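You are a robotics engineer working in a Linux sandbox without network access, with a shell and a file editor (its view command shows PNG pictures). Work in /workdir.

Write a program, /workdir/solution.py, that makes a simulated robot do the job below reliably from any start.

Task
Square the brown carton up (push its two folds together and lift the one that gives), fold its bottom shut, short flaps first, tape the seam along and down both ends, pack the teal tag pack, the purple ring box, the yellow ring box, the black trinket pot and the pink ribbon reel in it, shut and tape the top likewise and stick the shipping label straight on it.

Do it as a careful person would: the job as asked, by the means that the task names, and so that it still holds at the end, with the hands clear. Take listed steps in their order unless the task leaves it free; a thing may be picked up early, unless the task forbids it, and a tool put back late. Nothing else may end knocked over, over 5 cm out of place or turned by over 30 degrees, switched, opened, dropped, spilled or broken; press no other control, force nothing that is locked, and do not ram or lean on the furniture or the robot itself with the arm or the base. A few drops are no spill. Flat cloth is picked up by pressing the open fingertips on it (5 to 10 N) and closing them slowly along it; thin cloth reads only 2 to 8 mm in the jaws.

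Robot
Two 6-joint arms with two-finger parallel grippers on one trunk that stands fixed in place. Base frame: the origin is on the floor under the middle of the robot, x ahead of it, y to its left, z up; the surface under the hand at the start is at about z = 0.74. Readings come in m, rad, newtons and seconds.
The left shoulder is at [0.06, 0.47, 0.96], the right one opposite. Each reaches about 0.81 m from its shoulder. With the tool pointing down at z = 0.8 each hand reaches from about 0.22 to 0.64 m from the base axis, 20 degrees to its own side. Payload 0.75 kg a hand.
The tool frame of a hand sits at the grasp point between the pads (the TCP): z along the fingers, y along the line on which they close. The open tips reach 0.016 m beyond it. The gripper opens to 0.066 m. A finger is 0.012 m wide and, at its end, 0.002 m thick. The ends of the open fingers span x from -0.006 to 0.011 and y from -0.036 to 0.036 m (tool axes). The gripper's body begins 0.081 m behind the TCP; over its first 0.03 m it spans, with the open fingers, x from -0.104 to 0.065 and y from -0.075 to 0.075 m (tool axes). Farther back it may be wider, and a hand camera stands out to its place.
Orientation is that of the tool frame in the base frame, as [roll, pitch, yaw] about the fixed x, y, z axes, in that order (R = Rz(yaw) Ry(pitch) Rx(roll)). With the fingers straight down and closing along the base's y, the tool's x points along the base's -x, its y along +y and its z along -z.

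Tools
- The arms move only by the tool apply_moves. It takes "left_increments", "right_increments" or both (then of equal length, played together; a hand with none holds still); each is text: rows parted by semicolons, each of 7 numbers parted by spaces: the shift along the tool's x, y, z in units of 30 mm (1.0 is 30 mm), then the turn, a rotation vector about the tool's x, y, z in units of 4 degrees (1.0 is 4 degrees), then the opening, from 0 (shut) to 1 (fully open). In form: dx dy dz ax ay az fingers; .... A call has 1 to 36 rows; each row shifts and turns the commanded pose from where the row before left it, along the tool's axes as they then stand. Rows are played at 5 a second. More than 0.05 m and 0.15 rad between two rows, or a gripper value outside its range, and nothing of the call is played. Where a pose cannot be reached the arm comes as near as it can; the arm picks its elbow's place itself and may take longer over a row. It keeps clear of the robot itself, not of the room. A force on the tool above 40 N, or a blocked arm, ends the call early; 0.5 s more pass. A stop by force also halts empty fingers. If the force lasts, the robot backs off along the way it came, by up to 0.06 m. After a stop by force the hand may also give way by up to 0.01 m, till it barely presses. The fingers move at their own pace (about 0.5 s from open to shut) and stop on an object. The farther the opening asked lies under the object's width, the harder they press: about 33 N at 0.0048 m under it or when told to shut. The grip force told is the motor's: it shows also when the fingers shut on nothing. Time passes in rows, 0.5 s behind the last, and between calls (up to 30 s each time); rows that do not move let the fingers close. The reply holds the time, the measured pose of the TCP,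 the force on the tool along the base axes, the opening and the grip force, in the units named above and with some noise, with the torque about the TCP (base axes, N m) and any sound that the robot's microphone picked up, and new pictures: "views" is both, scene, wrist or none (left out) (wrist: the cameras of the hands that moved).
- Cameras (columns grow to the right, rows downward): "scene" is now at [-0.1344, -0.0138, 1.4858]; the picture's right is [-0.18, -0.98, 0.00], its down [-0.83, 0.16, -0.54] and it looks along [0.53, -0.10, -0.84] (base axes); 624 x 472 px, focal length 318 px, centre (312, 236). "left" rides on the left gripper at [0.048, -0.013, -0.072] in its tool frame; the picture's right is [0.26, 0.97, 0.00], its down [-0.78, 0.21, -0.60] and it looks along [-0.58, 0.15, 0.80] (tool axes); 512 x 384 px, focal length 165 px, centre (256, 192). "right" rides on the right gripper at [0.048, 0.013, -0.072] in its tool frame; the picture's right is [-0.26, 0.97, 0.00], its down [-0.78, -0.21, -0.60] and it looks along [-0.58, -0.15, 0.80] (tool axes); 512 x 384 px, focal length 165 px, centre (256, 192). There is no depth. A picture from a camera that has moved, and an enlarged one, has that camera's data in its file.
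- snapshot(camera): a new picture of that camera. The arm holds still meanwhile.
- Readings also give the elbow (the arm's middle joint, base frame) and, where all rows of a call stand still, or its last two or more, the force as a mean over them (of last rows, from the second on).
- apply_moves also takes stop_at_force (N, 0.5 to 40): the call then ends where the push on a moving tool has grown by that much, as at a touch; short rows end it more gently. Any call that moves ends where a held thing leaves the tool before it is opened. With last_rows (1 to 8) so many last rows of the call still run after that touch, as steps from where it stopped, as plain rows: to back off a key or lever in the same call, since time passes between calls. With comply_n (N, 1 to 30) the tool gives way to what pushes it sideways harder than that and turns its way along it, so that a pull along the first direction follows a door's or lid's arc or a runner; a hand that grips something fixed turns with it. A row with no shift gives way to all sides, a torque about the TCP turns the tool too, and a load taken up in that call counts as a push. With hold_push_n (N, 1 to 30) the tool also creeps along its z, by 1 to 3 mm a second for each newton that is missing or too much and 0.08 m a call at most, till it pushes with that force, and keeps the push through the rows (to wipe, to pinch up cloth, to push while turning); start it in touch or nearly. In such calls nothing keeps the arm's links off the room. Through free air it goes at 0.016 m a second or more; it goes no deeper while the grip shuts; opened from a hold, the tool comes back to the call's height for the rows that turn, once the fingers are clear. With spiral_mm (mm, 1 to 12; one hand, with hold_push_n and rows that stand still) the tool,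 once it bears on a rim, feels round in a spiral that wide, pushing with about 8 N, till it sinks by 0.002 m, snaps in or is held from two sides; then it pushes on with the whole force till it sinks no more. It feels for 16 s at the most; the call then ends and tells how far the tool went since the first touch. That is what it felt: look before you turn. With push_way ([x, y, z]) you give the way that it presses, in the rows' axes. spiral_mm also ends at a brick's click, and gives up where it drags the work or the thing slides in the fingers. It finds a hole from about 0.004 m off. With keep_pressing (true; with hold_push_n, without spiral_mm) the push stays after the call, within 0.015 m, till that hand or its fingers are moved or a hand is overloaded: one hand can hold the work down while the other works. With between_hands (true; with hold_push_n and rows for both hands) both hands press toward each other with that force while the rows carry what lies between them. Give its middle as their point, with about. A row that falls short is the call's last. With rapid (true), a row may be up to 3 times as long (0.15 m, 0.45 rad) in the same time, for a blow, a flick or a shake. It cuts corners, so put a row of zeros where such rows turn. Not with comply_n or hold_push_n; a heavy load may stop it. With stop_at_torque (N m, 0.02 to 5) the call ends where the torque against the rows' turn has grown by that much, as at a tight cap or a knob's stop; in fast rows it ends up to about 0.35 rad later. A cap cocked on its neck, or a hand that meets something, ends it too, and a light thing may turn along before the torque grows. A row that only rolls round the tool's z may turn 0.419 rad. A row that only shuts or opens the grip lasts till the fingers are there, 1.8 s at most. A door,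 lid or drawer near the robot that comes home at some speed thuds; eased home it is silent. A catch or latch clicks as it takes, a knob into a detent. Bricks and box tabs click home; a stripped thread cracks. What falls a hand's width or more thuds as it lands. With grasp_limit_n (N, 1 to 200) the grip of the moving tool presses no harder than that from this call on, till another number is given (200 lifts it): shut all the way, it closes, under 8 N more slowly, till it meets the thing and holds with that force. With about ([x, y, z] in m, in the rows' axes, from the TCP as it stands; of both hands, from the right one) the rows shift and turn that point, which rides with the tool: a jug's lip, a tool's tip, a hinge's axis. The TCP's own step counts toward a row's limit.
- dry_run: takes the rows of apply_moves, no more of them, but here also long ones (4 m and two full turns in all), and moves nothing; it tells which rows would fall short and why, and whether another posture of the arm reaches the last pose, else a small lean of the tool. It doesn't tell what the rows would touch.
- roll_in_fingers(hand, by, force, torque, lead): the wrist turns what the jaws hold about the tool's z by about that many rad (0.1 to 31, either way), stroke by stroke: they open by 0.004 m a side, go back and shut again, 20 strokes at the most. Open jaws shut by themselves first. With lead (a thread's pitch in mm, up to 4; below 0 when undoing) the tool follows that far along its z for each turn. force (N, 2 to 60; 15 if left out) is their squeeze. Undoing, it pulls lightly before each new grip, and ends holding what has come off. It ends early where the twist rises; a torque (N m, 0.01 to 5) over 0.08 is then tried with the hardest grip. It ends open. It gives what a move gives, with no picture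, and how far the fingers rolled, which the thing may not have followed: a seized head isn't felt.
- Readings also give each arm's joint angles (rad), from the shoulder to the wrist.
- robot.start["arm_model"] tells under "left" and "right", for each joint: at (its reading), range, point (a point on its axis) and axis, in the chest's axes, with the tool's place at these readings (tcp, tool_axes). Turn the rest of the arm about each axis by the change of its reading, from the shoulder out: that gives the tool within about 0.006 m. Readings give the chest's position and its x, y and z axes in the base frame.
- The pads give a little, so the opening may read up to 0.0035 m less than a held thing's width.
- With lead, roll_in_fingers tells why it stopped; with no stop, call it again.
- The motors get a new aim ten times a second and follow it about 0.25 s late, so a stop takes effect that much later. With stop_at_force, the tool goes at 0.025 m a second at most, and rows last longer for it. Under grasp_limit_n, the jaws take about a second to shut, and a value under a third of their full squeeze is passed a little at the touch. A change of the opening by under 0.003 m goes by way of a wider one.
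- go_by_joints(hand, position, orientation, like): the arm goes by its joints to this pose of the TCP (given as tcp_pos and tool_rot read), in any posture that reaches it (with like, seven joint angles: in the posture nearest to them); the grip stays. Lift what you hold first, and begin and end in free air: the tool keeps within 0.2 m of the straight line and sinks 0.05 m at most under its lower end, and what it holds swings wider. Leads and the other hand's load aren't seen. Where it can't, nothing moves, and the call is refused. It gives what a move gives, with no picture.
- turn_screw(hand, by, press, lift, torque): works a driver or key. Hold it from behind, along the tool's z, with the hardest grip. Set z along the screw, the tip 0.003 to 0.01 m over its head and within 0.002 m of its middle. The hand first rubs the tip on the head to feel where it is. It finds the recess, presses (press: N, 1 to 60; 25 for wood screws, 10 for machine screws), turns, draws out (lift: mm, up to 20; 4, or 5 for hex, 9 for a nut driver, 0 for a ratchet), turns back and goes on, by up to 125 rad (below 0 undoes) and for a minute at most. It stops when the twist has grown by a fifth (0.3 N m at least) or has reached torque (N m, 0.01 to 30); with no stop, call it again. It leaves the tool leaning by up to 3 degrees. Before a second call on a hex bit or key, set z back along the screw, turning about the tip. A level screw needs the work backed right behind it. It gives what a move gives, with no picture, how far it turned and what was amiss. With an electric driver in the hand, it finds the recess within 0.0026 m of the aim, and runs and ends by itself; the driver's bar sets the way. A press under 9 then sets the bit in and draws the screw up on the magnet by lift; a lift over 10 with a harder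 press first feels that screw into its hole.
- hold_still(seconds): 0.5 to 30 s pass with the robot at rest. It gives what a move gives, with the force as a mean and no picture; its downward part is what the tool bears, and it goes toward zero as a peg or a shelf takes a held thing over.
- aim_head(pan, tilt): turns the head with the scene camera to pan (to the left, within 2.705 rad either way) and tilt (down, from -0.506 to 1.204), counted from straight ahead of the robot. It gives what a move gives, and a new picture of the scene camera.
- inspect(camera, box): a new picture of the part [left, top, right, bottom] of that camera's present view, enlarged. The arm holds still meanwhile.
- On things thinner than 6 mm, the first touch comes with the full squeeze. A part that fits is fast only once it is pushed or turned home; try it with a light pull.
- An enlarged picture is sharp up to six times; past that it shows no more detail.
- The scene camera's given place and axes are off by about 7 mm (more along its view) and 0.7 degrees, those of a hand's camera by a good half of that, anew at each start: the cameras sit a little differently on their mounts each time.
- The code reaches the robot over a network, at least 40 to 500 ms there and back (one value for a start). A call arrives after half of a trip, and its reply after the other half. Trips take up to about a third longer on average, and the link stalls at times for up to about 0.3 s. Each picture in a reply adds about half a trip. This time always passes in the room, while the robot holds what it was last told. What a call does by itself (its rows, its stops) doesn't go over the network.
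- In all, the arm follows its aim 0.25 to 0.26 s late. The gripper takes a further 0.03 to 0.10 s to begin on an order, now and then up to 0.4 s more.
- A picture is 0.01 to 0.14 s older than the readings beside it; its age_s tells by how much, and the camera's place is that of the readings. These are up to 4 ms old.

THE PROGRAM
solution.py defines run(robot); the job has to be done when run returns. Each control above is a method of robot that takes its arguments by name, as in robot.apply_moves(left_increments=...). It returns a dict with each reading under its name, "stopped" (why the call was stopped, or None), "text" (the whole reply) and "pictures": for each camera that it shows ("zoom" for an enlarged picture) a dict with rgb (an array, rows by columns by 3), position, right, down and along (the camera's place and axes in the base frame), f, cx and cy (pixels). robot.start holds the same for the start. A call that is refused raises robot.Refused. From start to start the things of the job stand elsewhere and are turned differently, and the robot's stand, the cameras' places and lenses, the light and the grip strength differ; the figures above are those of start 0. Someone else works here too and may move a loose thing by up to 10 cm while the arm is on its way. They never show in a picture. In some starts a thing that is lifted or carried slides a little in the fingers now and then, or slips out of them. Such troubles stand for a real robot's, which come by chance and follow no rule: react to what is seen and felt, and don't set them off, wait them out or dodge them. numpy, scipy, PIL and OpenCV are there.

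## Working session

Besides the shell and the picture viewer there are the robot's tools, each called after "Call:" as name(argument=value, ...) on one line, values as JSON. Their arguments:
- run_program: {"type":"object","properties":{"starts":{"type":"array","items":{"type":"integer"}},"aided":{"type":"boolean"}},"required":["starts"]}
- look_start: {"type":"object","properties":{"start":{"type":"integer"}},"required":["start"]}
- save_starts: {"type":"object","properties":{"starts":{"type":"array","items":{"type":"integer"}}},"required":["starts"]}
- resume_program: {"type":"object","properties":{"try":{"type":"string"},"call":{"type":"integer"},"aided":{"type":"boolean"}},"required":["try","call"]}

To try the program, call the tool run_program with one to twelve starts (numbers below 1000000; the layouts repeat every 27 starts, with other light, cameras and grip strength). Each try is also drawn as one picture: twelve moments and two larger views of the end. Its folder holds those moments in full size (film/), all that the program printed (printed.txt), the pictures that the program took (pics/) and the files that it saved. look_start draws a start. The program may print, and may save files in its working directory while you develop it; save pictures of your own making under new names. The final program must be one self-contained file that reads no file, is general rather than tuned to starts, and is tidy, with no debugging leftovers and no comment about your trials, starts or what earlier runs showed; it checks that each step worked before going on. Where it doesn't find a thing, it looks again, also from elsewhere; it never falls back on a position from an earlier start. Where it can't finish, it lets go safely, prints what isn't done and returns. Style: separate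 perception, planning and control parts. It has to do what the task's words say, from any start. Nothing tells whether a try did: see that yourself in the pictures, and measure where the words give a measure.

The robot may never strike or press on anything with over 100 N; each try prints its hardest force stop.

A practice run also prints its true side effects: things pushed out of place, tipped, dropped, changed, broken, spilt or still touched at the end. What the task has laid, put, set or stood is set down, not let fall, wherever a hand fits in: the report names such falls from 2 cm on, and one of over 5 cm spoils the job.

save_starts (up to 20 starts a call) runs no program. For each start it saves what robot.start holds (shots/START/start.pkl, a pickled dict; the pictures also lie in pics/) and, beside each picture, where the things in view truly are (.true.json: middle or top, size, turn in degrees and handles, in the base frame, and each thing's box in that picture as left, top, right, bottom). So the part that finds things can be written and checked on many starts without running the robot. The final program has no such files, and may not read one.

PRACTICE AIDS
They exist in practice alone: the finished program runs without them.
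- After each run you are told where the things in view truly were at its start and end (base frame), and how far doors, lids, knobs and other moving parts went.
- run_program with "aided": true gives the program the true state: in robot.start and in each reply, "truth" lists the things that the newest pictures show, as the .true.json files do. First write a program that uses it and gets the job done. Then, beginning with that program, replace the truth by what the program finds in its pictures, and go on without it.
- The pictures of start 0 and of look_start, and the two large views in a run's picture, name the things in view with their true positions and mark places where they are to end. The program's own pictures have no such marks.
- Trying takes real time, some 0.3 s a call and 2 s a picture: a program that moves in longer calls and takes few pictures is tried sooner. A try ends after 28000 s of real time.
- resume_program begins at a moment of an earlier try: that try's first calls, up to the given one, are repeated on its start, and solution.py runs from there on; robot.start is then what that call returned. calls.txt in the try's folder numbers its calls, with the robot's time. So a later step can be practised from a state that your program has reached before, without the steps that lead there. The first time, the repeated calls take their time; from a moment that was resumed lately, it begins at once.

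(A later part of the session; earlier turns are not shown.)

```bash
cd /workdir; sed -n 280,430p src/p_job.py
```

```text
        before = grip.shifted(0.004 * Z - 0.037 * carton.place.R[:, 1])
        d.glide({'left': PARKED * MIRROR['left'], 'right': before.shifted(0.07 * Z)}, opening=0.05)
        self.confirm_carton()
        d.go({'right': before})
        d.go({'right': grip}, speed=0.05)
        spot = carton.mouth.local(grip.p)
        d.move({'right': [(Pose(tipped(carton, tilt).at(spot), grip.R), opening)
                          for tilt, opening in ((4, 0.03), (9, 0.016), (14, 0.007), (16, SHUT))]}, speed=0.08, rest=2)
        self.check_pinch(['right'])
        held = carton.mouth.inv() @ flap_grip(carton, 'right', 3)
        path = [mouth @ held for mouth in raising(carton, self.places.shearing)]
        d.move({'right': path}, speed=0.1, rest=3)
        self.show('hanging', ['right'])  # DEV
        d.move({'right': path[-1].shifted(-0.04 * Z)}, speed=0.05)
        self.carton = Carton('upended', 0, 0, 0, carton.shear + 4, far=carton.far).at(self.places.shearing)
        d.move({'right': path[-1].shifted(-0.007 * Z)}, speed=0.05)

    def pinch(self, hands=HANDS):
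        """Take hold of the standing carton's long flaps."""
        d, carton = self.driver, self.carton
        rests = both(lambda hand: -getattr(carton, hand))

        def way(hand, lean):
            grip = flap_grip(carton, hand, rests[hand] + 4, lean)
            out = carton.mouth.R @ vec(0, SIDE[hand] * sin(rests[hand]), cos(rests[hand]))
            return [grip.shifted(0.06 * out + 0.04 * Z + 0.04 * SIDE[hand] * Y), grip.shifted(0.055 * out), grip.shifted(0.04 * out), grip]

        def least_lean(hand):
            leans = max(28, rests[hand] + 3) + vec(0, 8, 16, 24)
            return next((lean for lean in leans if ARMS[hand].reaches(way(hand, lean))), leans[-1])

        leans = both(least_lean)
        ways = both(lambda hand: way(hand, leans[hand]), hands)
        d.glide({hand: poses[:2] for hand, poses in ways.items()}, opening=0.05)
        self.confirm_carton()
        d.go({hand: poses[2] for hand, poses in ways.items()})
        d.go({hand: poses[3] for hand, poses in ways.items()}, speed=0.06)

        def closing(hand):
            splays = np.interp((0.4, 0.68, 0.92, 1), (0, 1), (rests[hand], leans[hand] - 3))
            if hand not in hands:
                return [flap_grip(carton, hand, splay) for splay in splays]
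            return [(flap_grip(carton, hand, splay, leans[hand]), opening) for splay, opening in zip(splays, (0.03, 0.015, 0.006, SHUT))]

        d.move(both(closing), rest=2)
        self.check_pinch(HANDS)
        self.carton = carton.but(left=3 - leans['left'], right=3 - leans['right'])

    def check_pinch(self, hands):
        print('  pinch', [round(self.driver.arms[hand].width * 1000, 1) for hand in hands])  # DEV
        if not all(0.0008 < self.driver.arms[hand].width < 0.012 for hand in hands):
            raise Trouble('a flap is not in the fingers')

    def shape(self, *stages, up=0.004, **options):
        """With both long flaps pinched, take the carton through the given stages, a little off the table."""
        self.driver.move(both(lambda hand: [flap_grip(stage, hand, -getattr(stage, hand)).shifted(up * Z) for stage in stages]), **options)
        self.carton = stages[-1]

    def shear(self):
        """Shear the pinched carton well past square, as it springs back, and bring it to the closing place."""
        carton = self.carton.but(left=-25, right=-25).at(self.places.shearing)
        peak = 152 if carton.shear < 90 else 70
        self.shape(*(carton.but(shear=shear) for shear in np.linspace(carton.shear, peak, 8)), speed=0.05, rest=12)
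        self.shape(*(carton.but(shear=shear) for shear in np.linspace(peak, 90, 5)), speed=0.05)
        self.splay(self.closing)

    def splay(self, place, left=72, right=102):
        """Bend the pinched long flaps outward, so that they stay out of the way, and leave the carton at the place."""
        start, up = self.carton, 0.09 if self.carton.stance == 'upright' else 0.004
        self.shape(start, up=up, speed=0.08)
        self.shape(start.at(self.closing), up=up, speed=0.06)
        self.shape(*(self.carton.but(left=start.left - share * (left + start.left), right=start.right - share * (right + start.right))
                     for share in np.linspace(0.2, 1, 5)), up=up, rest=12)
        eased = self.carton.but(left=-0.53 * left - 2, right=-0.53 * right - 4)
        self.shape(eased.but(left=(eased.left - left) / 2, right=(eased.right - right) / 2), eased, up=up)
        self.set_down(place, min(up, 0.03))

    def set_down(self, place, up):
        """Carry the pinched carton to the place and let go."""
        d, carton = self.driver, self.carton.at(place)
        self.shape(carton, up=up, speed=0.1)
        self.shape(carton, up=0.001, speed=0.06)
        d.move(both(lambda hand: (d.arms[hand].aim, 0.04)), rest=2)
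        d.go(both(lambda hand: d.arms[hand].aim.backed(0.06)))

    # ---- Shutting and taping ----

    def seal(self):
        carton = self.see_carton()
        if min(carton.left, carton.right) > 80:
            if not carton.is_at(self.closing, 0.025, 8):
                self.carry(carton, 0 * Z, -10, 60, 0.02)
            elif self.is_taped():
                return True
            else:
                self.tape(fresh=False)
        elif max(carton.left, carton.right) > 20:
            self.fold()
            self.tape(fresh=True)
        elif carton.left > -15 or carton.right > -35:
            self.pinch()
            self.splay(self.closing)
        elif not carton.is_at(self.closing, 0.025, 8):
            self.pinch()
            self.set_down(self.closing, 0.006)
        elif carton.near < 52 or not self.creased:
            self.crease_short_flaps()
        else:
            self.fold()
            self.tape(fresh=True)
        return False

    def crease_short_flaps(self):
        """Fold the short flaps far in, so that they stay half shut."""
        d, mouth = self.driver, self.carton.mouth
        starts = {'left': min(0, self.carton.near), 'right': min(0, self.carton.far)}

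        def push(hand, angle, out=0.0, up=0.0):
            return short_flap_push(mouth, hand, angle, 1, np.interp(angle, (0, 60, 135), (32, 23, 15 if hand == 'left' else 21)), out, up)

        d.glide(both(lambda hand: [push(hand, starts[hand], 0.028, 0.05).shifted(back * (Z + SIDE[hand] * Y)) for back in (0.05, 0)]), opening=SHUT)
        self.confirm_carton()
        d.go(both(lambda hand: push(hand, starts[hand], 0.028)))
        d.move(both(lambda hand: [push(hand, angle) for angle in (starts[hand], 0, 20, 40, 60, 80, 100, 115, 127)]), speed=0.08, rest=15)
        self.show('creased')  # DEV
        self.creased = max(d.left.lag, d.right.lag) < 0.02
        d.move(both(lambda hand: [push(hand, angle) for angle in (105, 85, 65, 45)]), speed=0.08)
        d.go(both(lambda hand: push(hand, 20, up=0.055)))
        self.carton = self.carton.but(near=62, far=62)
        self.clear_off()

    def fold(self):
        """Shut the short flaps, then the long ones, and leave the left hand holding them down."""
        d, carton, mouth = self.driver, self.carton, self.carton.mouth
        self.creased = False
        starts = both(lambda hand: min(55, getattr(carton, hand) - 12))
        outside = both(lambda hand: [long_flap_push(mouth, hand, starts[hand], 0.04, 0.09), long_flap_push(mouth, hand, starts[hand], 0.03)])

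        def close(hand, force):
            d.move({hand: [long_flap_push(mouth, hand, angle) for angle in np.linspace(starts[hand], 82, 8)]}, speed=0.06)
            d.move({hand: long_flap_push(mouth, hand, 90)}, speed=0.06, push={hand: -force * Z})
            self.show('closed', [hand])  # DEV
            if d.arms[hand].lag > 0.015:
                raise Trouble('the %s flap does not go down' % hand)

        if carton.left < 35:
            d.glide({'left': outside['left'], 'right': [wedge(mouth, 0.11), wedge(mouth, 0.06)]}, opening=OPEN)
            self.confirm_carton()
            d.go({'left': outside['left'][1], 'right': wedge(mouth, 0.035)})
            d.move({'right': (wedge(mouth, -0.003), 0.06)}, speed=0.04)
            for up, opening in ((-0.005, 0.06), (-0.016, 0.053), (-0.028, 0.047)):
```

```bash
cd /workdir; cat src/a_geom.py src/b_control.py
```

```text
import math

import cv2
import numpy as np
from scipy import ndimage, optimize, sparse, spatial
from scipy.spatial.transform import Rotation

# ======================================================================================
# Geometry and kinematics
# ======================================================================================

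X, Y, Z = np.eye(3)
HANDS = ('left', 'right')
TABLE = 0.74
rad, deg = math.radians, math.degrees


class Trouble(Exception):
    """A step could not be done."""


def vec(*values):
    return np.array(values, float)


def sin(degrees):
    return math.sin(rad(degrees))


def cos(degrees):
    return math.cos(rad(degrees))


def unit(v):
    return np.asarray(v, float) / np.linalg.norm(v)


def turn(axis, angle):
    x, y, z = unit(axis)
    cross = np.array([[0, -z, y], [z, 0, -x], [-y, x, 0]])
    return np.eye(3) + math.sin(angle) * cross + (1 - math.cos(angle)) * cross @ cross


def rotvec(matrix):
    return Rotation.from_matrix(matrix).as_rotvec()


def wrap(angle, period=2 * math.pi):
    return (angle + period / 2) % period - period / 2


def heading(angle):
    return vec(math.cos(angle), math.sin(angle), 0)


def bearing(v):
    return math.atan2(v[1], v[0])


class Pose:
    """A rigid frame: place p and axes R (columns)."""

    def __init__(self, p=(0, 0, 0), R=None):
        self.p = np.array(p, float)
        self.R = np.eye(3) if R is None else np.array(R, float)

    def __matmul__(self, other):
        return Pose(self.p + self.R @ other.p, self.R @ other.R)

    def __repr__(self):
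        return '%s pointing %s' % (self.p.round(3), self.R[:, 2].round(2))

    @property
    def yaw(self):
        return bearing(self.R[:, 0])

    def inv(self):
        return Pose(-self.R.T @ self.p, self.R.T)

    def at(self, *local):
        """Local point(s) in the outer frame."""
        return np.asarray(local[0] if len(local) == 1 else local, float) @ self.R.T + self.p

    def local(self, point):
        return (np.asarray(point, float) - self.p) @ self.R

    def shifted(self, shift):
        return Pose(self.p + shift, self.R)

    def backed(self, distance):
        """The pose drawn back along its own z."""
        return self.shifted(-distance * self.R[:, 2])

    def turned(self, axis, angle, about=None):
        about = self.p if about is None else about
        R = turn(axis, angle)
        return Pose(about + R @ (self.p - about), R @ self.R)

    def toward(self, other, share):
        step = Rotation.from_rotvec(share * rotvec(self.R.T @ other.R)).as_matrix()
        return Pose(self.p + share * (other.p - self.p), self.R @ step)

    def gap(self, other):
        return np.linalg.norm(other.p - self.p), np.linalg.norm(rotvec(self.R.T @ other.R))


def level(x, y, yaw, z=TABLE):
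    return Pose((x, y, z), turn(Z, yaw))


def nudge(six):
    """The pose given by a shift and a rotation vector."""
    return Pose(six[:3], Rotation.from_rotvec(six[3:6]).as_matrix())


def tool_axes(fingers, closing):
    """Tool axes with z along `fingers` and y as near to `closing` as can be."""
    z = unit(fingers)
    y = unit(closing - z * (closing @ z))
    return np.column_stack([np.cross(y, z), y, z])


class ArmModel:
    """Closed-form kinematics of one arm, with the joints counted as on the right arm."""

    UPPER, FORE, HAND, CRANK = 0.3059, 0.300, 0.1997, 0.1965
    LOW = vec(-2.9, -1.73, 0.1, -2.9, -1.75, -2.9)
    HIGH = vec(2.9, 1.17, 3.0, 2.9, 2.1, 2.9)
    FLANGE = np.array([[0., 0, 1], [0, 1, 0], [-1, 0, 0]])

    def __init__(self, hand):
        side = -1 if hand == 'left' else 1
        self.shoulder = vec(0.06, -0.47 * side, 0.96)
        self.signs = vec(side, 1, 1, side, 1, side)

    def from_reading(self, angles):
        return np.delete(np.asarray(angles, float), 2) * self.signs

    def to_reading(self, q):
        return [float(a) for a in np.insert(q * self.signs, 2, 0.0)]

    def links(self, q):
        """Elbow, wrist and tool pose at joint angles q."""
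        waist = turn(Z, q[0])
        lean = q[1] + self.CRANK
        elbow = self.shoulder + self.UPPER * waist @ vec(math.sin(lean), 0, math.cos(lean))
        fore = waist @ turn(Y, q[1] + q[2] - math.pi / 2)
        wrist = elbow + self.FORE * fore[:, 0]
        R = fore @ turn(X, q[3]) @ turn(Y, q[4]) @ turn(X, q[5]) @ self.FLANGE
        return elbow, wrist, Pose(wrist + self.HAND * R[:, 2], R)

    def tool(self, q):
        return self.links(q)[2]

    def torques(self, q, force, point):
        """Joint torques that exert the force at a point given in the tool's frame."""
        here = self.tool(q).at(point)
        return np.array([(self.tool(q + step).at(point) - here) @ force / 1e-5 for step in 1e-5 * np.eye(6)])

    def postures(self, pose):
        """Both wrist postures that reach the pose (joint limits aside), or none."""
        d = pose.p - self.HAND * pose.R[:, 2] - self.shoulder
        span = np.linalg.norm(d)
        if not 0.03 < span < self.UPPER + self.FORE:
            return []
        inner = math.acos((self.UPPER ** 2 + span ** 2 - self.FORE ** 2) / (2 * self.UPPER * span))
        knee = math.acos((self.UPPER ** 2 + self.FORE ** 2 - span ** 2) / (2 * self.UPPER * self.FORE))
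        lean = math.atan2(math.hypot(d[0], d[1]), d[2]) - inner
        q0, q1, q2 = bearing(d), lean - self.CRANK, math.pi - knee + self.CRANK
        M = (turn(Z, q0) @ turn(Y, q1 + q2 - math.pi / 2)).T @ pose.R @ self.FLANGE.T
        bend = math.acos(np.clip(M[0, 0], -1, 1))
        q3, q5 = math.atan2(M[1, 0], -M[2, 0]), math.atan2(M[0, 1], M[0, 2])
        return [vec(q0, q1, q2, q3, bend, q5),
                vec(q0, q1, q2, wrap(q3 + math.pi), -bend, wrap(q5 + math.pi))]

    def margin(self, q):
        """How far (rad) the posture is from joint ends and from the stretched elbow."""
        return min(np.min(q - self.LOW), np.min(self.HIGH - q), q[2] - self.CRANK - 0.1)

    def solve(self, pose, near=None):
        """The posture nearest to `near` (else, where its joints allow, the one with the wrist bent forward), or None."""
        options = self.postures(pose)
        if not options:
            return None
        if near is None:
            return max(options, key=lambda q: min(self.margin(q), 0.2) + 0.01 * (q[4] > 0))
        options = [near + wrap(q - near) for q in options]
        return min(options, key=lambda q: np.abs(q - near).sum())

    def ease(self, q, poses):
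        """The least room (rad, up to 0.3) that the joints have on the way from q through the poses."""
        least = 0.3
        for pose in poses:
            q = self.solve(pose, q)
            if q is None:
                return -1.0
            least = min(least, self.margin(q), q[2] - self.CRANK - 0.3)
        return least

    def start_for(self, poses):
        """The posture at the first pose from which the others are best reached, or None."""
        return max(self.postures(poses[0]), key=lambda q: min(self.ease(q, poses), 0.2) + 0.01 * (q[4] > 0), default=None)

    def chain(self, poses):
        """Postures for the poses, with the wrist bent the same way in all."""
        postures = [self.start_for(poses)]
        for pose in poses[1:]:
            postures.append(self.solve(pose, postures[-1]))
        return postures

    def reaches(self, poses):
        return any(self.ease(q, poses) > 0.1 for q in self.postures(poses[0]))

    def carried(self, q, shift):
        """The posture that shifts the tool, as far as it can, without moving the wrist's joints."""
        goal = self.tool(q).p + shift
        low, high = self.LOW[:3] + (0, 0.02, 0.4), self.HIGH[:3] - 0.02
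        arm = optimize.least_squares(lambda a: self.tool(np.r_[a, q[3:]]).p - goal, np.clip(q[:3], low, high), bounds=(low, high))
        return np.r_[arm.x, q[3:]]

    @staticmethod
    def stops(q, goal):
        """Postures on the way to the goal, such that the two rolls rest while the wrist is straight."""
        if q[4] * goal[4] >= 0:
            return [goal]
        crossing = q + (goal - q) * q[4] / (q[4] - goal[4])
        before, after = crossing.copy(), crossing.copy()
        before[4], after[4] = np.clip((q[4], goal[4]), -0.35, 0.35)
        return [before, after, goal]


ARMS = {hand: ArmModel(hand) for hand in HANDS}
# ======================================================================================
# Control: absolute moves on top of the robot's incremental rows
# ======================================================================================

OPEN, SHUT = 0.066, 0.0


class Arm:
    """One arm's state: where it is meant to be and what its motors were last told."""

    PLAY = vec(0.005, 0.011, 0.0085, 0.004, 0.0035, 0.006)  # how far each joint trails, by friction
    STIFFNESS = vec(80, 250, 250, 50, 80, 30)  # N m / rad
    PUSH_STEP = 4.0  # N a row
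    STRAIGHT = 0.15  # rad; bent less, the wrist's two rolls cannot be told apart

    def __init__(self, hand, reading):
        self.hand, self.model = hand, ARMS[hand]
        self.offsets = np.zeros(6)  # true joint angles less their readings
        self.lead = np.zeros(6)
        self.push = np.zeros(3)  # the force that the tool is to exert
        self.strain = np.zeros(6)  # what the joints are told beyond their place for that force
        self.opening = OPEN
        self.carry()
        self.read(reading)
        self.anchor(1.0, self.joints)

    def carry(self, weight=0.0, centre=(0, 0, 0), contact=(0, 0, 0)):
        """Tell what is held: its weight, and where it has its centre and touches the work (tool frame)."""
        self.weight, self.centre, self.contact = weight, centre, contact

    def read(self, reading):
        self.read_joints = self.model.from_reading(reading[self.hand + '_joint angles'])
        self.width = reading[self.hand + '_gripper_width']
        self.force = np.array(reading[self.hand + '_ft_force'])  # DEV

    @property
    def joints(self):
        return self.read_joints + self.offsets

    @property
    def pose(self):
        return self.model.tool(self.joints)

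    @property
    def aim(self):
        return self.model.tool(self.posture)

    @property
    def lag(self):
        """How far the tool stands from where it is meant to be."""
        return self.pose.gap(self.aim)[0]

    def nearest(self, pose):
        """The posture for the pose that the joints have the shortest way to, or None."""
        return min((q for q in self.model.postures(pose) if self.model.margin(q) > 0),
                   key=lambda q: np.abs(q - self.posture).sum(), default=None)

    def anchor(self, share, posture=None):
        """Take it that the present command stands for a posture this much nearer to the measured one."""
        posture = self.posture if posture is None else posture
        self.posture = self.model.solve(self.model.tool(posture).toward(self.pose, share), self.joints)
        if self.posture is None:
            self.posture = self.joints
        self.command = self.model.tool(self.posture - self.offsets + self.lead + self.strain)

    def set_offsets(self, offsets):
        self.posture, self.offsets = self.posture + offsets - self.offsets, offsets

    def plan(self, poses):
        """The postures along the poses; raises where one is out of reach.

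        Where the wrist comes nearly straight, the joints go evenly from the posture before to the one after.
        """
        postures, skipped = [self.posture], 0
        for k, pose in enumerate(poses):
            last = postures[-1]
            q = self.model.solve(pose, last)
            if q is not None and abs(q[4]) < self.STRAIGHT and k < len(poses) - 1:
                skipped += 1
                continue
            if q is None or self.model.margin(q) < min(0, self.model.margin(self.posture)):
                raise Trouble('the %s hand cannot reach %s' % (self.hand, pose))
            postures += [last + (q - last) * (i + 1) / (skipped + 1) for i in range(skipped + 1)]
            skipped = 0
        return postures[1:]

    def row(self, posture, opening, push):
        """The increment that takes the arm to the posture, each joint led by its play."""
        self.lead = np.clip(self.lead + 8 * (posture - self.posture), -self.PLAY, self.PLAY)
        change = push - self.push
        self.push = self.push + change * min(1.0, self.PUSH_STEP / max(np.linalg.norm(change), 1e-9))
        self.strain = sum(self.model.torques(posture, force, point) / self.STIFFNESS
                          for force, point in ((self.push, self.contact), (self.weight * Z, self.centre)))
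        step = self.command.inv() @ self.model.tool(posture - self.offsets + self.lead + self.strain)
        shift, angle = Pose().gap(step)
        step = Pose().toward(step, 1 / max(1, shift / 0.049, angle / 0.147))
        self.posture, self.command, self.opening = posture, self.command @ step, opening
        values = [*(step.p / 0.03), *(rotvec(step.R) / rad(4)), np.clip(opening / OPEN, 0, 1)]
        return ' '.join('%.4f' % v for v in values)


class Driver:
    """Plays paths of true, absolute tool poses with one or both arms. A move that is stopped raises Trouble."""

    ROW_TIME, MAX_ROWS = 0.2, 36

    def __init__(self, robot):
        self.robot = robot
        self.arms = {hand: Arm(hand, robot.start) for hand in HANDS}
        self.left, self.right = self.arms['left'], self.arms['right']
        self.heard = ''  # the sounds of the last move
        self.reading = robot.start  # DEV

    def call(self, name, **arguments):
        try:
            reply = getattr(self.robot, name)(**arguments)
        except self.robot.Refused as refusal:
            raise Trouble('%s was refused: %s' % (name, refusal))
        if 'left_joint angles' in reply:
            self.reading = reply  # DEV
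            for arm in self.arms.values():
                arm.read(reply)
        return reply

    def play(self, paths, free=(), **options):
        """Play {hand: [(posture, opening, push), ...]}, one a row.

        The hands in `free` touch nothing at the end, so their miss there corrects later commands.
        """
        easing = max((math.ceil(np.linalg.norm(self.arms[hand].push) / Arm.PUSH_STEP) for hand in free), default=0)
        paths = {hand: [(self.arms[hand].posture, self.arms[hand].opening, path[0][2])] * easing + path
                 for hand, path in paths.items()}
        count = max(max(len(path), math.ceil(np.linalg.norm(path[-1][2] - self.arms[hand].push) / Arm.PUSH_STEP))
                    for hand, path in paths.items())
        self.heard = ''
        for first in range(0, count, self.MAX_ROWS):
            rows = range(first, min(count, first + self.MAX_ROWS))
            texts = {hand + '_increments': '; '.join(self.arms[hand].row(*path[min(k, len(path) - 1)]) for k in rows)
                     for hand, path in paths.items()}
            reply = self.call('apply_moves', views='none', **texts, **options)
            self.heard += ''.join(line for line in reply['text'].splitlines() if line.startswith('heard'))
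            if reply['stopped']:
                for hand in paths:
                    self.arms[hand].lead[:] = self.arms[hand].strain[:] = self.arms[hand].push[:] = 0
                    self.arms[hand].anchor(1.0)
                raise Trouble('a move was stopped: %s' % reply['stopped'])
        for hand in free:
            arm = self.arms[hand]
            if arm.lag > 0.018: print('  MISS', hand, round(arm.lag, 3), arm.aim.p, arm.pose.p)  # DEV
            arm.anchor(0.6 if arm.lag < 0.02 else 1.0)

    def move(self, goals, speed=0.12, spin=0.55, rest=0, push=None, **options):
        """Move the hands in step along straight legs: {hand: pose or [pose or (pose, opening), ...]}."""
        legs = {}
        for hand, points in goals.items():
            opening, legs[hand] = self.arms[hand].opening, []
            for point in points if isinstance(points, list) else [points]:
                pose, opening = point if isinstance(point, tuple) else (point, opening)
                legs[hand].append((pose, opening))
        steps = {hand: [] for hand in goals}
        last = {hand: self.arms[hand].aim for hand in goals}
        for k in range(max(len(leg) for leg in legs.values())):
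            now = {hand: leg[min(k, len(leg) - 1)] for hand, leg in legs.items()}
            gaps = [last[hand].gap(pose) for hand, (pose, _) in now.items()]
            rows = max(1, *(math.ceil(max(d / speed, a / spin) / self.ROW_TIME - 1e-6) for d, a in gaps))
            for hand, (pose, opening) in now.items():
                steps[hand] += [(last[hand].toward(pose, (i + 1) / rows), opening) for i in range(rows)]
                last[hand] = pose
        paths = {}
        for hand, path in steps.items():
            poses, openings = zip(*path, *[path[-1]] * rest)
            force = (push or {}).get(hand, np.zeros(3))
            paths[hand] = [(q, opening, force) for q, opening in zip(self.arms[hand].plan(poses), openings)]
        self.play(paths, **options)

    def go(self, goals, **options):
        """Like move, for paths that end in free air."""
        self.move(goals, free=tuple(goals), **options)

    def grip(self, hand, width, **options):
        arm = self.arms[hand]
        self.play({hand: [(arm.posture, width, arm.push)]}, **options)
        return arm.width

    def glide(self, goals, speed=0.17, spin=0.55, opening=None):
        """Go through free air along straight lines in joint space: {hand: pose, posture or a list of them}."""
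        paths = {}
        for hand, points in goals.items():
            arm = self.arms[hand]
            q, paths[hand] = arm.posture, []
            width = arm.opening if opening is None else opening[hand] if isinstance(opening, dict) else opening
            points = points if isinstance(points, list) else [points]
            for goal in arm.model.chain(points) if isinstance(points[0], Pose) else points:
                if goal is None or arm.model.margin(goal) < min(0, arm.model.margin(arm.posture)):
                    raise Trouble('the %s hand cannot reach %s' % (hand, points[-1]))
                for stop in arm.model.stops(q, goal):
                    fine = [arm.model.tool(q + (stop - q) * s) for s in np.linspace(0, 1, 21)]
                    seconds = 20 * max(max(d / speed, a / spin) for d, a in map(Pose.gap, fine, fine[1:]))
                    rows = max(1, math.ceil(max(seconds, np.abs(stop - q).max() / (2 * spin)) / self.ROW_TIME))
                    paths[hand] += [(q + (stop - q) * (i + 1) / rows, width, np.zeros(3)) for i in range(rows)]
                    q = stop
        self.play(paths, free=tuple(goals))
```

```bash
cd /workdir; cat src/c_cameras.py src/d_edges.py
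```

```text
# ======================================================================================
# Perception: pictures, and the calibration of cameras and joints against one another
# ======================================================================================

class Picture:
    """An image with the pose (x right, y down, z along) and lens of the camera that took it."""

    def __init__(self, rgb, pose, f, centre, gains=None):
        self.rgb, self.pose, self.f, self.centre, self.gains = rgb, pose, f, np.array(centre, float), gains

    @classmethod
    def given(cls, data):
        axes = Rotation.from_matrix(np.column_stack([data['right'], data['down'], data['along']]))
        return cls(np.asarray(data['rgb']), Pose(data['position'], axes.as_matrix()), data['f'],
                   (data['cx'], data['cy']))

    def pixels(self, points):
        """Where the points show; far outside the image for those behind the camera."""
        local = self.pose.local(points)
        return self.centre + self.f * local[..., :2] / np.maximum(local[..., 2:], 1e-3)

    def shows(self, points, border=2):
        pixels = self.pixels(points)
        return np.all((pixels > border) & (pixels < np.array(self.rgb.shape[1::-1]) - border), -1)

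    def sample(self, points):
        """Colours at an image-shaped array of points."""
        pixels = np.clip(self.pixels(points) - 0.5, -10, 5000).astype(np.float32)
        return cv2.remap(self.rgb, pixels[..., 0], pixels[..., 1], cv2.INTER_LINEAR, borderMode=cv2.BORDER_REPLICATE)


def grid(frame, xs, ys, step):
    """Points on a frame's x-y plane: x along the columns, y down the rows."""
    x, y = np.meshgrid(np.arange(*xs, step), np.arange(*ys, step))
    return frame.at(np.stack([x, y, np.zeros_like(x)], -1))


class Features:
    """SIFT features of a picture, taken after warping it onto a plane so that all views look alike."""

    STEP = 0.0012

    def __init__(self, picture, points):
        grey = cv2.cvtColor(picture.sample(points), cv2.COLOR_RGB2GRAY)
        keys, codes = cv2.SIFT_create(600, contrastThreshold=0.02).detectAndCompute(
            grey, picture.shows(points, 4).astype(np.uint8))
        small = [i for i, key in enumerate(keys) if key.size < 14]
        self.spots = np.array([keys[i].pt for i in small], np.float32).reshape(-1, 2)
        self.angles = np.array([keys[i].angle for i in small])
        self.sizes = np.array([keys[i].size for i in small])
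        if small:
            self.codes = np.sqrt(codes[small] / codes[small].sum(1, keepdims=True))
            places = points[0, 0] + self.spots @ np.array([points[0, 1] - points[0, 0], points[1, 0] - points[0, 0]])
            self.flat = (picture.pixels(places) - picture.centre) / picture.f

    def matches(self, other, slack):
        """Index pairs of features that look alike and agree with one plane to within `slack`."""
        if min(len(self.spots), len(other.spots)) < 8:
            return []
        unlike = 2 - 2 * self.codes @ other.codes.T
        i, j = np.nonzero(unlike < 0.32)
        fits = ((np.linalg.norm(self.spots[i] - other.spots[j], axis=1) < 0.09 / self.STEP)
                & (np.abs(wrap(self.angles[i] - other.angles[j], 360)) < 25)
                & (np.abs(np.log(self.sizes[i] / other.sizes[j])) < 0.4))
        table = np.full(unlike.shape, 4, np.float32)
        table[i[fits], j[fits]] = unlike[i[fits], j[fits]]
        i, j = np.arange(len(table)), table.argmin(1)
        best, second = np.partition(table, 1, axis=1)[:, :2].T
        clear = (table.argmin(0)[j] == i) & (best < 0.16) & (best < 0.5 * second)
        i, j = i[clear], j[clear]
        if len(i) < 8:
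            return []
        agree = cv2.findHomography(self.spots[i], other.spots[j], cv2.RANSAC, slack / self.STEP)[1]
        return list(zip(i[agree[:, 0] > 0], j[agree[:, 0] > 0])) if agree is not None and agree.sum() >= 7 else []


def feature_tracks(pictures):
    """Sightings of points common to several pictures: (picture index, track index, ray slopes)."""
    upright = Pose((0.63, 0, TABLE), tool_axes(vec(0.87, 0, -0.5), vec(-0.5, 0, -0.87)))
    level = Pose((0, 0, TABLE + 0.015), tool_axes(-Z, -X))
    planes = [(grid(upright, (-0.25, 0.5), (-0.42, 0.06), Features.STEP), 0.003),
              (grid(level, (-0.38, 0.6), (-0.72, -0.2), Features.STEP), 0.01)]
    sightings, links = {}, []
    for plane, (points, slack) in enumerate(planes):
        found = [Features(picture, points) for picture in pictures]
        for a, b in zip(*np.triu_indices(len(found), 1)):
            for pair in found[a].matches(found[b], slack):
                keys = [(view, plane, *found[view].flat[k].round(5)) for view, k in zip((a, b), pair)]
                links.append([sightings.setdefault(key, len(sightings)) for key in keys])
    if not links:
        raise Trouble('the cameras see nothing in common')
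    graph = sparse.coo_matrix((np.ones(len(links)), np.transpose(links)), shape=(len(sightings),) * 2)
    track = sparse.csgraph.connected_components(graph, directed=False)[1]
    table = np.array(list(sightings))
    view = table[:, 0].astype(int)
    length = np.bincount(track)
    distinct = np.bincount(np.unique(np.c_[track, view], axis=0)[:, 0])
    keep = ((length >= 3) & (length == distinct))[track]
    return view[keep], np.unique(track[keep], return_inverse=True)[1], table[keep, 2:]


class Calibration:
    """Joint offsets and camera mounts, found by making the rays of all cameras meet."""

    SPREAD = np.r_[np.tile([0.03] * 6 + [0.004] * 3 + [0.008] * 3, 2), [0.007] * 3, [0.012] * 3]

    def __init__(self):
        self.values = np.zeros(len(self.SPREAD))
        self.views = []  # (camera, its pose as given, joint readings)
        self.tracks = None
        self.touches = {}  # hand: (joint readings, a point of the tool, its true height)

    def offsets(self, hand):
        return self.values[12 * HANDS.index(hand):][:6]

    def true_pose(self, camera, given, read_joints):
        """Where a camera truly stood that was reported at `given`."""
        if camera == 'scene':
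            return given @ nudge(self.values[24:])
        model = ARMS[camera]
        mount = model.tool(read_joints).inv() @ given @ nudge(self.values[12 * HANDS.index(camera) + 6:])
        return model.tool(read_joints + self.offsets(camera)) @ mount

    def misses(self, weight):
        """By what angle each ray misses the point where the rays of its track come nearest."""
        view, track, flat = self.tracks
        poses = [self.true_pose(*shot) for shot in self.views]
        origin = np.array([pose.p for pose in poses])[view]
        ray = np.einsum('nij,nj->ni', np.array([pose.R for pose in poses])[view], np.c_[flat, np.ones(len(flat))])
        ray /= np.linalg.norm(ray, axis=1, keepdims=True)
        across = (np.eye(3) - ray[:, :, None] * ray[:, None, :]) * weight[:, None, None]
        gather = sparse.csr_matrix((np.ones(len(track)), (track, np.arange(len(track)))))
        normal = (gather @ across.reshape(-1, 9)).reshape(-1, 3, 3) + 1e-6 * np.eye(3)
        pull = gather @ np.einsum('nij,nj->ni', across, origin) + 1e-6 * vec(0.6, 0, 0.8)
        seen = np.linalg.solve(normal, pull[..., None])[track, :, 0] - origin
        return np.cross(ray, seen) / np.linalg.norm(seen, axis=1, keepdims=True)

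    def fit(self):
        """Fit the values to the tracks and touches. Returns their doubt (m) at the tools."""
        def costs(values):
            self.values = values
            heights = [(ARMS[hand].tool(joints + self.offsets(hand)).at(point)[2] - height) / 0.001
                       for hand, (joints, point, height) in self.touches.items()]
            return np.r_[(self.misses(weight) * np.sqrt(weight)[:, None]).ravel() / 0.004, heights, values / self.SPREAD]

        weight, values = np.ones(len(self.tracks[0])), self.values
        for _ in range(10):
            now = costs(values)
            slopes = np.transpose([(costs(values + step) - now) / 1e-6 for step in 1e-6 * np.eye(len(values))])
            self.values = values = values - np.linalg.lstsq(slopes, now, rcond=None)[0]
            miss = np.linalg.norm(self.misses(weight), axis=1)
            weight = 1 / (1 + (miss / (2 * np.median(miss))) ** 2)
        spread = np.sqrt(np.diag(np.linalg.inv(slopes.T @ slopes)))
        print('calibration', len(miss), np.bincount(self.tracks[0]), round(np.median(miss), 4), (0.4 * spread[[0, 1, 2, 12, 13, 14]].max() * 1000).round(1))  # DEV
        return 0.4 * spread[[0, 1, 2, 12, 13, 14]].max() + np.median(miss)


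class Eyes:
    """Takes pictures whose camera poses are the true ones."""

    TABLE_COLOUR = vec(190, 150, 110)

    def __init__(self, driver):
        self.driver = driver
        self.calibration = Calibration()
        self.gains = {}  # for each camera, what gives the table its usual colour
        self.head = None

    def aim_head(self, pan, tilt):
        self.head = Picture.given(self.driver.call('aim_head', pan=pan, tilt=tilt)['pictures']['scene'])

    def raw(self, camera, box=None):
        """A shot as the robot reports it: (camera, picture, joint readings)."""
        if box is None:
            data = self.driver.call('snapshot', camera=camera)['pictures'][camera]
        else:
            data = self.driver.call('inspect', camera=camera, box=box)['pictures']['zoom']
        joints = self.driver.arms[camera].read_joints if camera in HANDS else None
        return camera, Picture.given(data), joints

    def corrected(self, shot):
        camera, picture, joints = shot
        return Picture(picture.rgb, self.calibration.true_pose(camera, picture.pose, joints), picture.f,
                       picture.centre, self.gains.get(camera))

    def look(self, camera):
        return self.corrected(self.raw(camera))

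    def box_around(self, point, radius):
        """The part of the head camera's view that holds a ball, shaped like the whole view."""
        head = self.corrected(('scene', self.head, None))
        size = np.array(head.rgb.shape[1::-1])
        half = np.minimum(size / size[1] * head.f * radius / head.pose.local(point)[2], size / 2)
        middle = np.clip(head.pixels(point), half, size - half)
        return [int(round(v)) for v in (*(middle - half), *(middle + half))]

    def zoom(self, point, radius):
        """An enlarged picture of the head camera around a point."""
        return self.corrected(self.raw('scene', self.box_around(point, radius)))

    def learn(self, shots):
        """Calibrate by shots of the same things from many places. Returns the doubt (m) that is left."""
        self.calibration.views = [(camera, picture.pose, joints) for camera, picture, joints in shots]
        self.calibration.tracks = feature_tracks([picture for _, picture, _ in shots])
        table = grid(level(0, 0, 0), (0.3, 0.6), (-0.6, 0), 0.004)
        for name in ('scene', *HANDS):
            colours = [picture.sample(table)[picture.shows(table)] for camera, picture, _ in shots if camera == name]
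            self.gains[name] = self.TABLE_COLOUR / np.median(np.concatenate(colours), 0)
        return self.refit()

    def refit(self):
        doubt = self.calibration.fit()
        for hand, arm in self.driver.arms.items():
            arm.set_offsets(self.calibration.offsets(hand))
        return doubt


# ======================================================================================
# Perception: laying wire figures of things on the edges in a picture
# ======================================================================================

class Figure:
    """Lines to be seen (pairs of ends), and the panels (corner and two sides) that may hide them."""

    def __init__(self, lines=(), panels=()):
        self.lines, self.panels = np.reshape(lines, (-1, 2, 3)), np.reshape(panels, (-1, 3, 3))

    def __add__(self, other):
        return Figure(np.r_[self.lines, other.lines], np.r_[self.panels, other.panels])

    def placed(self, frame):
        return Figure(frame.at(self.lines), self.panels @ frame.R.T + np.outer((1, 0, 0), frame.p))

    @classmethod
    def panel(cls, corner, a, b, sides=4):
        ends = [corner, corner + b, corner + a + b, corner + a, corner]
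        return cls(list(zip(ends, ends[1:]))[:sides], [corner, a, b])

    @classmethod
    def oblong(cls, length, width, height):
        return cls(cls.panel(vec(-length / 2, -width / 2, height), length * X, width * Y).lines)

    @classmethod
    def block(cls, low, high):
        sides, figure = np.diag(high - low), cls()
        for k in range(3):
            a, b = sides[k - 1], sides[k - 2]
            figure += cls.panel(low, a, b, sides=0) + cls.panel(high, -a, -b, sides=0)
            figure += cls([(corner, corner + sides[k]) for corner in (low, low + a, low + b, low + a + b)])
        return figure

    @classmethod
    def ring(cls, centre, radius):
        ends = [centre + radius * heading(angle) for angle in np.linspace(0, 2 * math.pi, 25)]
        return cls(list(zip(ends, ends[1:])))

    @classmethod
    def drum(cls, centre, radius, half):
        low, high = cls.ring(centre - half * Z, radius), cls.ring(centre + half * Z, radius)
        return low + high + cls(panels=[(a, b - a, 2 * half * Z) for a, b in low.lines])

    def stations(self, spacing):
        """Evenly spread places on the lines, as (line, share of its length)."""
        counts = np.maximum(1, np.round(np.linalg.norm(self.lines[:, 1] - self.lines[:, 0], axis=1) / spacing))
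        return np.repeat(np.arange(len(counts)), counts.astype(int)), np.concatenate([(np.arange(n) + 0.5) / n for n in counts])

    def points(self, stations):
        line, share = stations
        return self.lines[line, 0] + share[:, None] * (self.lines[line, 1] - self.lines[line, 0])

    def hides(self, points, eye):
        corner, a, b = self.panels.transpose(1, 0, 2)
        normal = np.cross(a, b)
        normal /= np.linalg.norm(normal, axis=1, keepdims=True)
        front, behind = ((eye - corner) * normal).sum(1), ((corner - points[:, None]) * normal).sum(2)
        through = (front * behind > 0) & (np.abs(behind) > 0.0025)
        hit = eye + (points - eye)[:, None] * (front / np.where(through, front + behind, 1))[..., None] - corner
        for side in (a, b):
            through &= np.abs((hit * side).sum(2) / (side * side).sum(1) - 0.5) < 0.51
        return through.any(1)

    def distance(self, points):
        """How near the points come to the panels."""
        corner, a, b = self.panels.transpose(1, 0, 2)
        off = points[:, None] - corner
        for side in (a, b):
            off = off - side * np.clip((off * side).sum(2) / (side * side).sum(1), 0, 1)[..., None]
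        return np.linalg.norm(off, axis=2).min()


class Edges:
    """How plainly (0 to 1) a picture shows a straight edge, by direction and pixel."""

    WAYS, FAINT, CHANCE = 12, 0.07, 0.25

    def __init__(self, picture, unknown=None):
        self.picture = picture
        logs = cv2.GaussianBlur(np.log(picture.rgb.astype(np.float32) + 15), (0, 0), 0.8)
        right, down = cv2.Sobel(logs, -1, 1, 0, scale=0.35), cv2.Sobel(logs, -1, 0, 1, scale=0.35)
        steps = []
        for angle in np.arange(self.WAYS) * math.pi / self.WAYS:
            run = np.round(5 * heading(angle)[:2]).astype(int)
            line = cv2.line(np.zeros((11, 11), np.float32), 5 - run, 5 + run, 1)
            step = cv2.filter2D(down * math.cos(angle) - right * math.sin(angle), -1, line / line.sum())
            steps.append(cv2.transform(step * step, np.ones((1, 3), np.float32)))
        peak = cv2.dilate(np.max(steps, 0), np.ones((3, 3))) + 1e-9
        self.sharp = np.square(steps) / (peak * (peak + self.FAINT ** 2))
        self.known = np.ones(self.sharp.shape, bool) & (True if unknown is None else ~unknown)

    def spread(self, pixels):
        """The map with each edge widened by so many pixels a side, less what chance gives."""
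        size = 2 * round(pixels) + 1
        return self.known * np.array([cv2.blur(cv2.dilate(way, np.ones((size, size))), (size, size)) - self.CHANCE
                                      for way in self.sharp])

    def read(self, table, x, y, tangents):
        """The table's values at the pixels, for edges in these directions; nought outside the picture."""
        way = np.round(np.arctan2(tangents[..., 1], tangents[..., 0]) * self.WAYS / math.pi).astype(int) % self.WAYS
        height, width = self.known.shape[1:]
        inside = (x >= 0) & (x < width) & (y >= 0) & (y < height)
        return np.take(table, ((way * height + y.astype(int)) * width + x.astype(int)) * inside) * inside


class Match:
    """The values for which a shape (a function from values to a Figure) lies best on a picture's edges."""

    STEP, SPACING = 0.005, 0.007

    def __init__(self, edges, shape, guess, doubt):
        self.edges, self.picture, self.shape = edges, edges.picture, shape
        self.guess, self.doubt = np.array(guess, float), np.array(doubt, float)
        self.values = self.guess.copy()
        figure = shape(self.guess)
        self.stations = figure.stations(self.SPACING)
        self.scale = self.picture.f / self.picture.pose.local(figure.lines.mean((0, 1)))[2]
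        self.size = np.linalg.norm(np.ptp(figure.lines.reshape(-1, 3), axis=0)) / 2
        self.wide = edges.spread(0.6 * self.STEP * self.scale)
        self.quality = self.score = 0.0

    def view(self, values):
        """The figure's points, their lines' directions in the picture, and how much each point counts.

        Points that fall together in the picture share one count.
        """
        figure = self.shape(values)
        points, ends = figure.points(self.stations), figure.lines[self.stations[0]]
        run = self.picture.pixels(ends[:, 1]) - self.picture.pixels(ends[:, 0])
        tangents = run / (np.linalg.norm(run, axis=1, keepdims=True) + 1e-9)
        seen = ~figure.hides(points, self.picture.pose.p)
        pixels = self.picture.pixels(points[seen]) / (self.SPACING * self.scale)
        pairs = spatial.cKDTree(np.c_[pixels, 2 * tangents[seen] ** 2]).query_pairs(0.7, output_type='ndarray')
        weight = np.zeros(len(points))
        weight[seen] = 1 / (1 + np.bincount(pairs.ravel(), minlength=seen.sum()))
        return points, tangents, weight

    def rough(self, values):
        points, tangents, weight = self.view(values)
        return (self.edges.read(self.wide, *self.picture.pixels(points).T, tangents) - Edges.CHANCE) @ weight

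    def places(self, reach, swing, count):
        """The best few values that differ from the guess by a level shift and a turn (the first three values)."""
        steps = np.arange(-round(reach / self.STEP), round(reach / self.STEP) + 1) * self.STEP
        shifts = np.stack(np.meshgrid(steps, steps, [0], indexing='ij'), -1) @ self.picture.pose.R
        turns = np.linspace(-swing, swing, 1 + 2 * math.ceil(swing / min(0.2, 2 * self.STEP / self.size)))
        scores = []
        for angle in turns:
            points, tangents, weight = self.view(self.guess + angle * np.eye(len(self.guess))[2])
            used = np.flatnonzero(weight)[::1 + np.count_nonzero(weight) // 200]
            local = self.picture.pose.local(points[used]).T.astype(np.float32)[:, None, None]
            x, y, z = local + np.moveaxis(shifts, -1, 0).astype(np.float32)
            z = np.maximum(z, 0.01)
            x, y = (float(centre) + float(self.picture.f) * side / z for centre, side in zip(self.picture.centre, (x, y)))
            scores.append(self.edges.read(self.wide, x, y, tangents[used]) @ weight[used] * weight.sum() / weight[used].sum())
        scores = np.array(scores)
        peaks = np.argwhere(scores == ndimage.maximum_filter(scores, 5))
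        best = peaks[np.argsort(-scores[tuple(peaks.T)])[:count]]
        return [np.r_[self.guess[:3] + (steps[i], steps[j], turns[k]), self.guess[3:]] for k, i, j in best
                if scores.max() - scores[k, i, j] <= 0.25 * abs(scores.max())]

    def scan(self, values, index, options):
        """The values with one of them set to the best of its options."""
        trials = np.tile(values, (len(options), 1))
        trials[:, index] = options
        offs = (options - self.guess[index]) / self.doubt[index]
        return trials[np.argmax([self.rough(trial) for trial in trials] - 0.6 * offs ** 2)]

    def refine(self, values):
        """Draw the lines onto the nearest edges, looking less and less far to their sides."""
        sides = np.arange(-12, 12.1, 0.5)
        for window in np.geomspace(max(2.0, self.STEP * self.scale), 1.5, 12):
            points, tangents, weight = self.view(values)
            pixels, normals = self.picture.pixels(points), tangents[:, ::-1] * (-1, 1)
            weight = weight * self.edges.read(self.edges.known, *pixels.T, tangents)
            found = self.edges.read(self.edges.sharp, *(pixels.T[..., None] + normals.T[..., None] * sides), tangents[:, None])
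            pull = found * np.exp(-0.5 * (sides / window) ** 2)
            miss = pull @ sides / (pull.sum(1) + 1e-6)
            trust = np.sqrt(weight * pull.max(1)) / (2 * window)
            slopes = np.transpose([((self.picture.pixels(self.shape(values + step).points(self.stations)) - pixels) * normals).sum(1)
                                   for step in 1e-3 * np.diag(self.doubt)]) / 1e-3
            change = np.linalg.lstsq(np.r_[slopes * trust[:, None], np.eye(len(values))],
                                     np.r_[1.3 * miss * trust, (self.guess - values) / self.doubt], rcond=None)[0]
            values = values + change * self.doubt
        plain = (found * np.exp(-0.5 * (sides / max(2.0, 0.002 * self.scale)) ** 2)).max(1)
        return values, (plain - Edges.CHANCE) @ weight, plain @ weight / (weight.sum() + 10)

    def solve(self, starts=None, scanned=None):
        """Refine from each start, trying the options in {index: options} on the way, and keep the best."""
        results = []
        for values in [self.guess] if starts is None else starts:
            for _ in range(2 if scanned else 1):
                for index, options in (scanned or {}).items():
                    values = self.scan(values, index, options)
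                values, score, quality = self.refine(values)
            results.append((values, score, quality))
        self.values, self.score, self.quality = max(results, key=lambda result: result[1])
        return self
```

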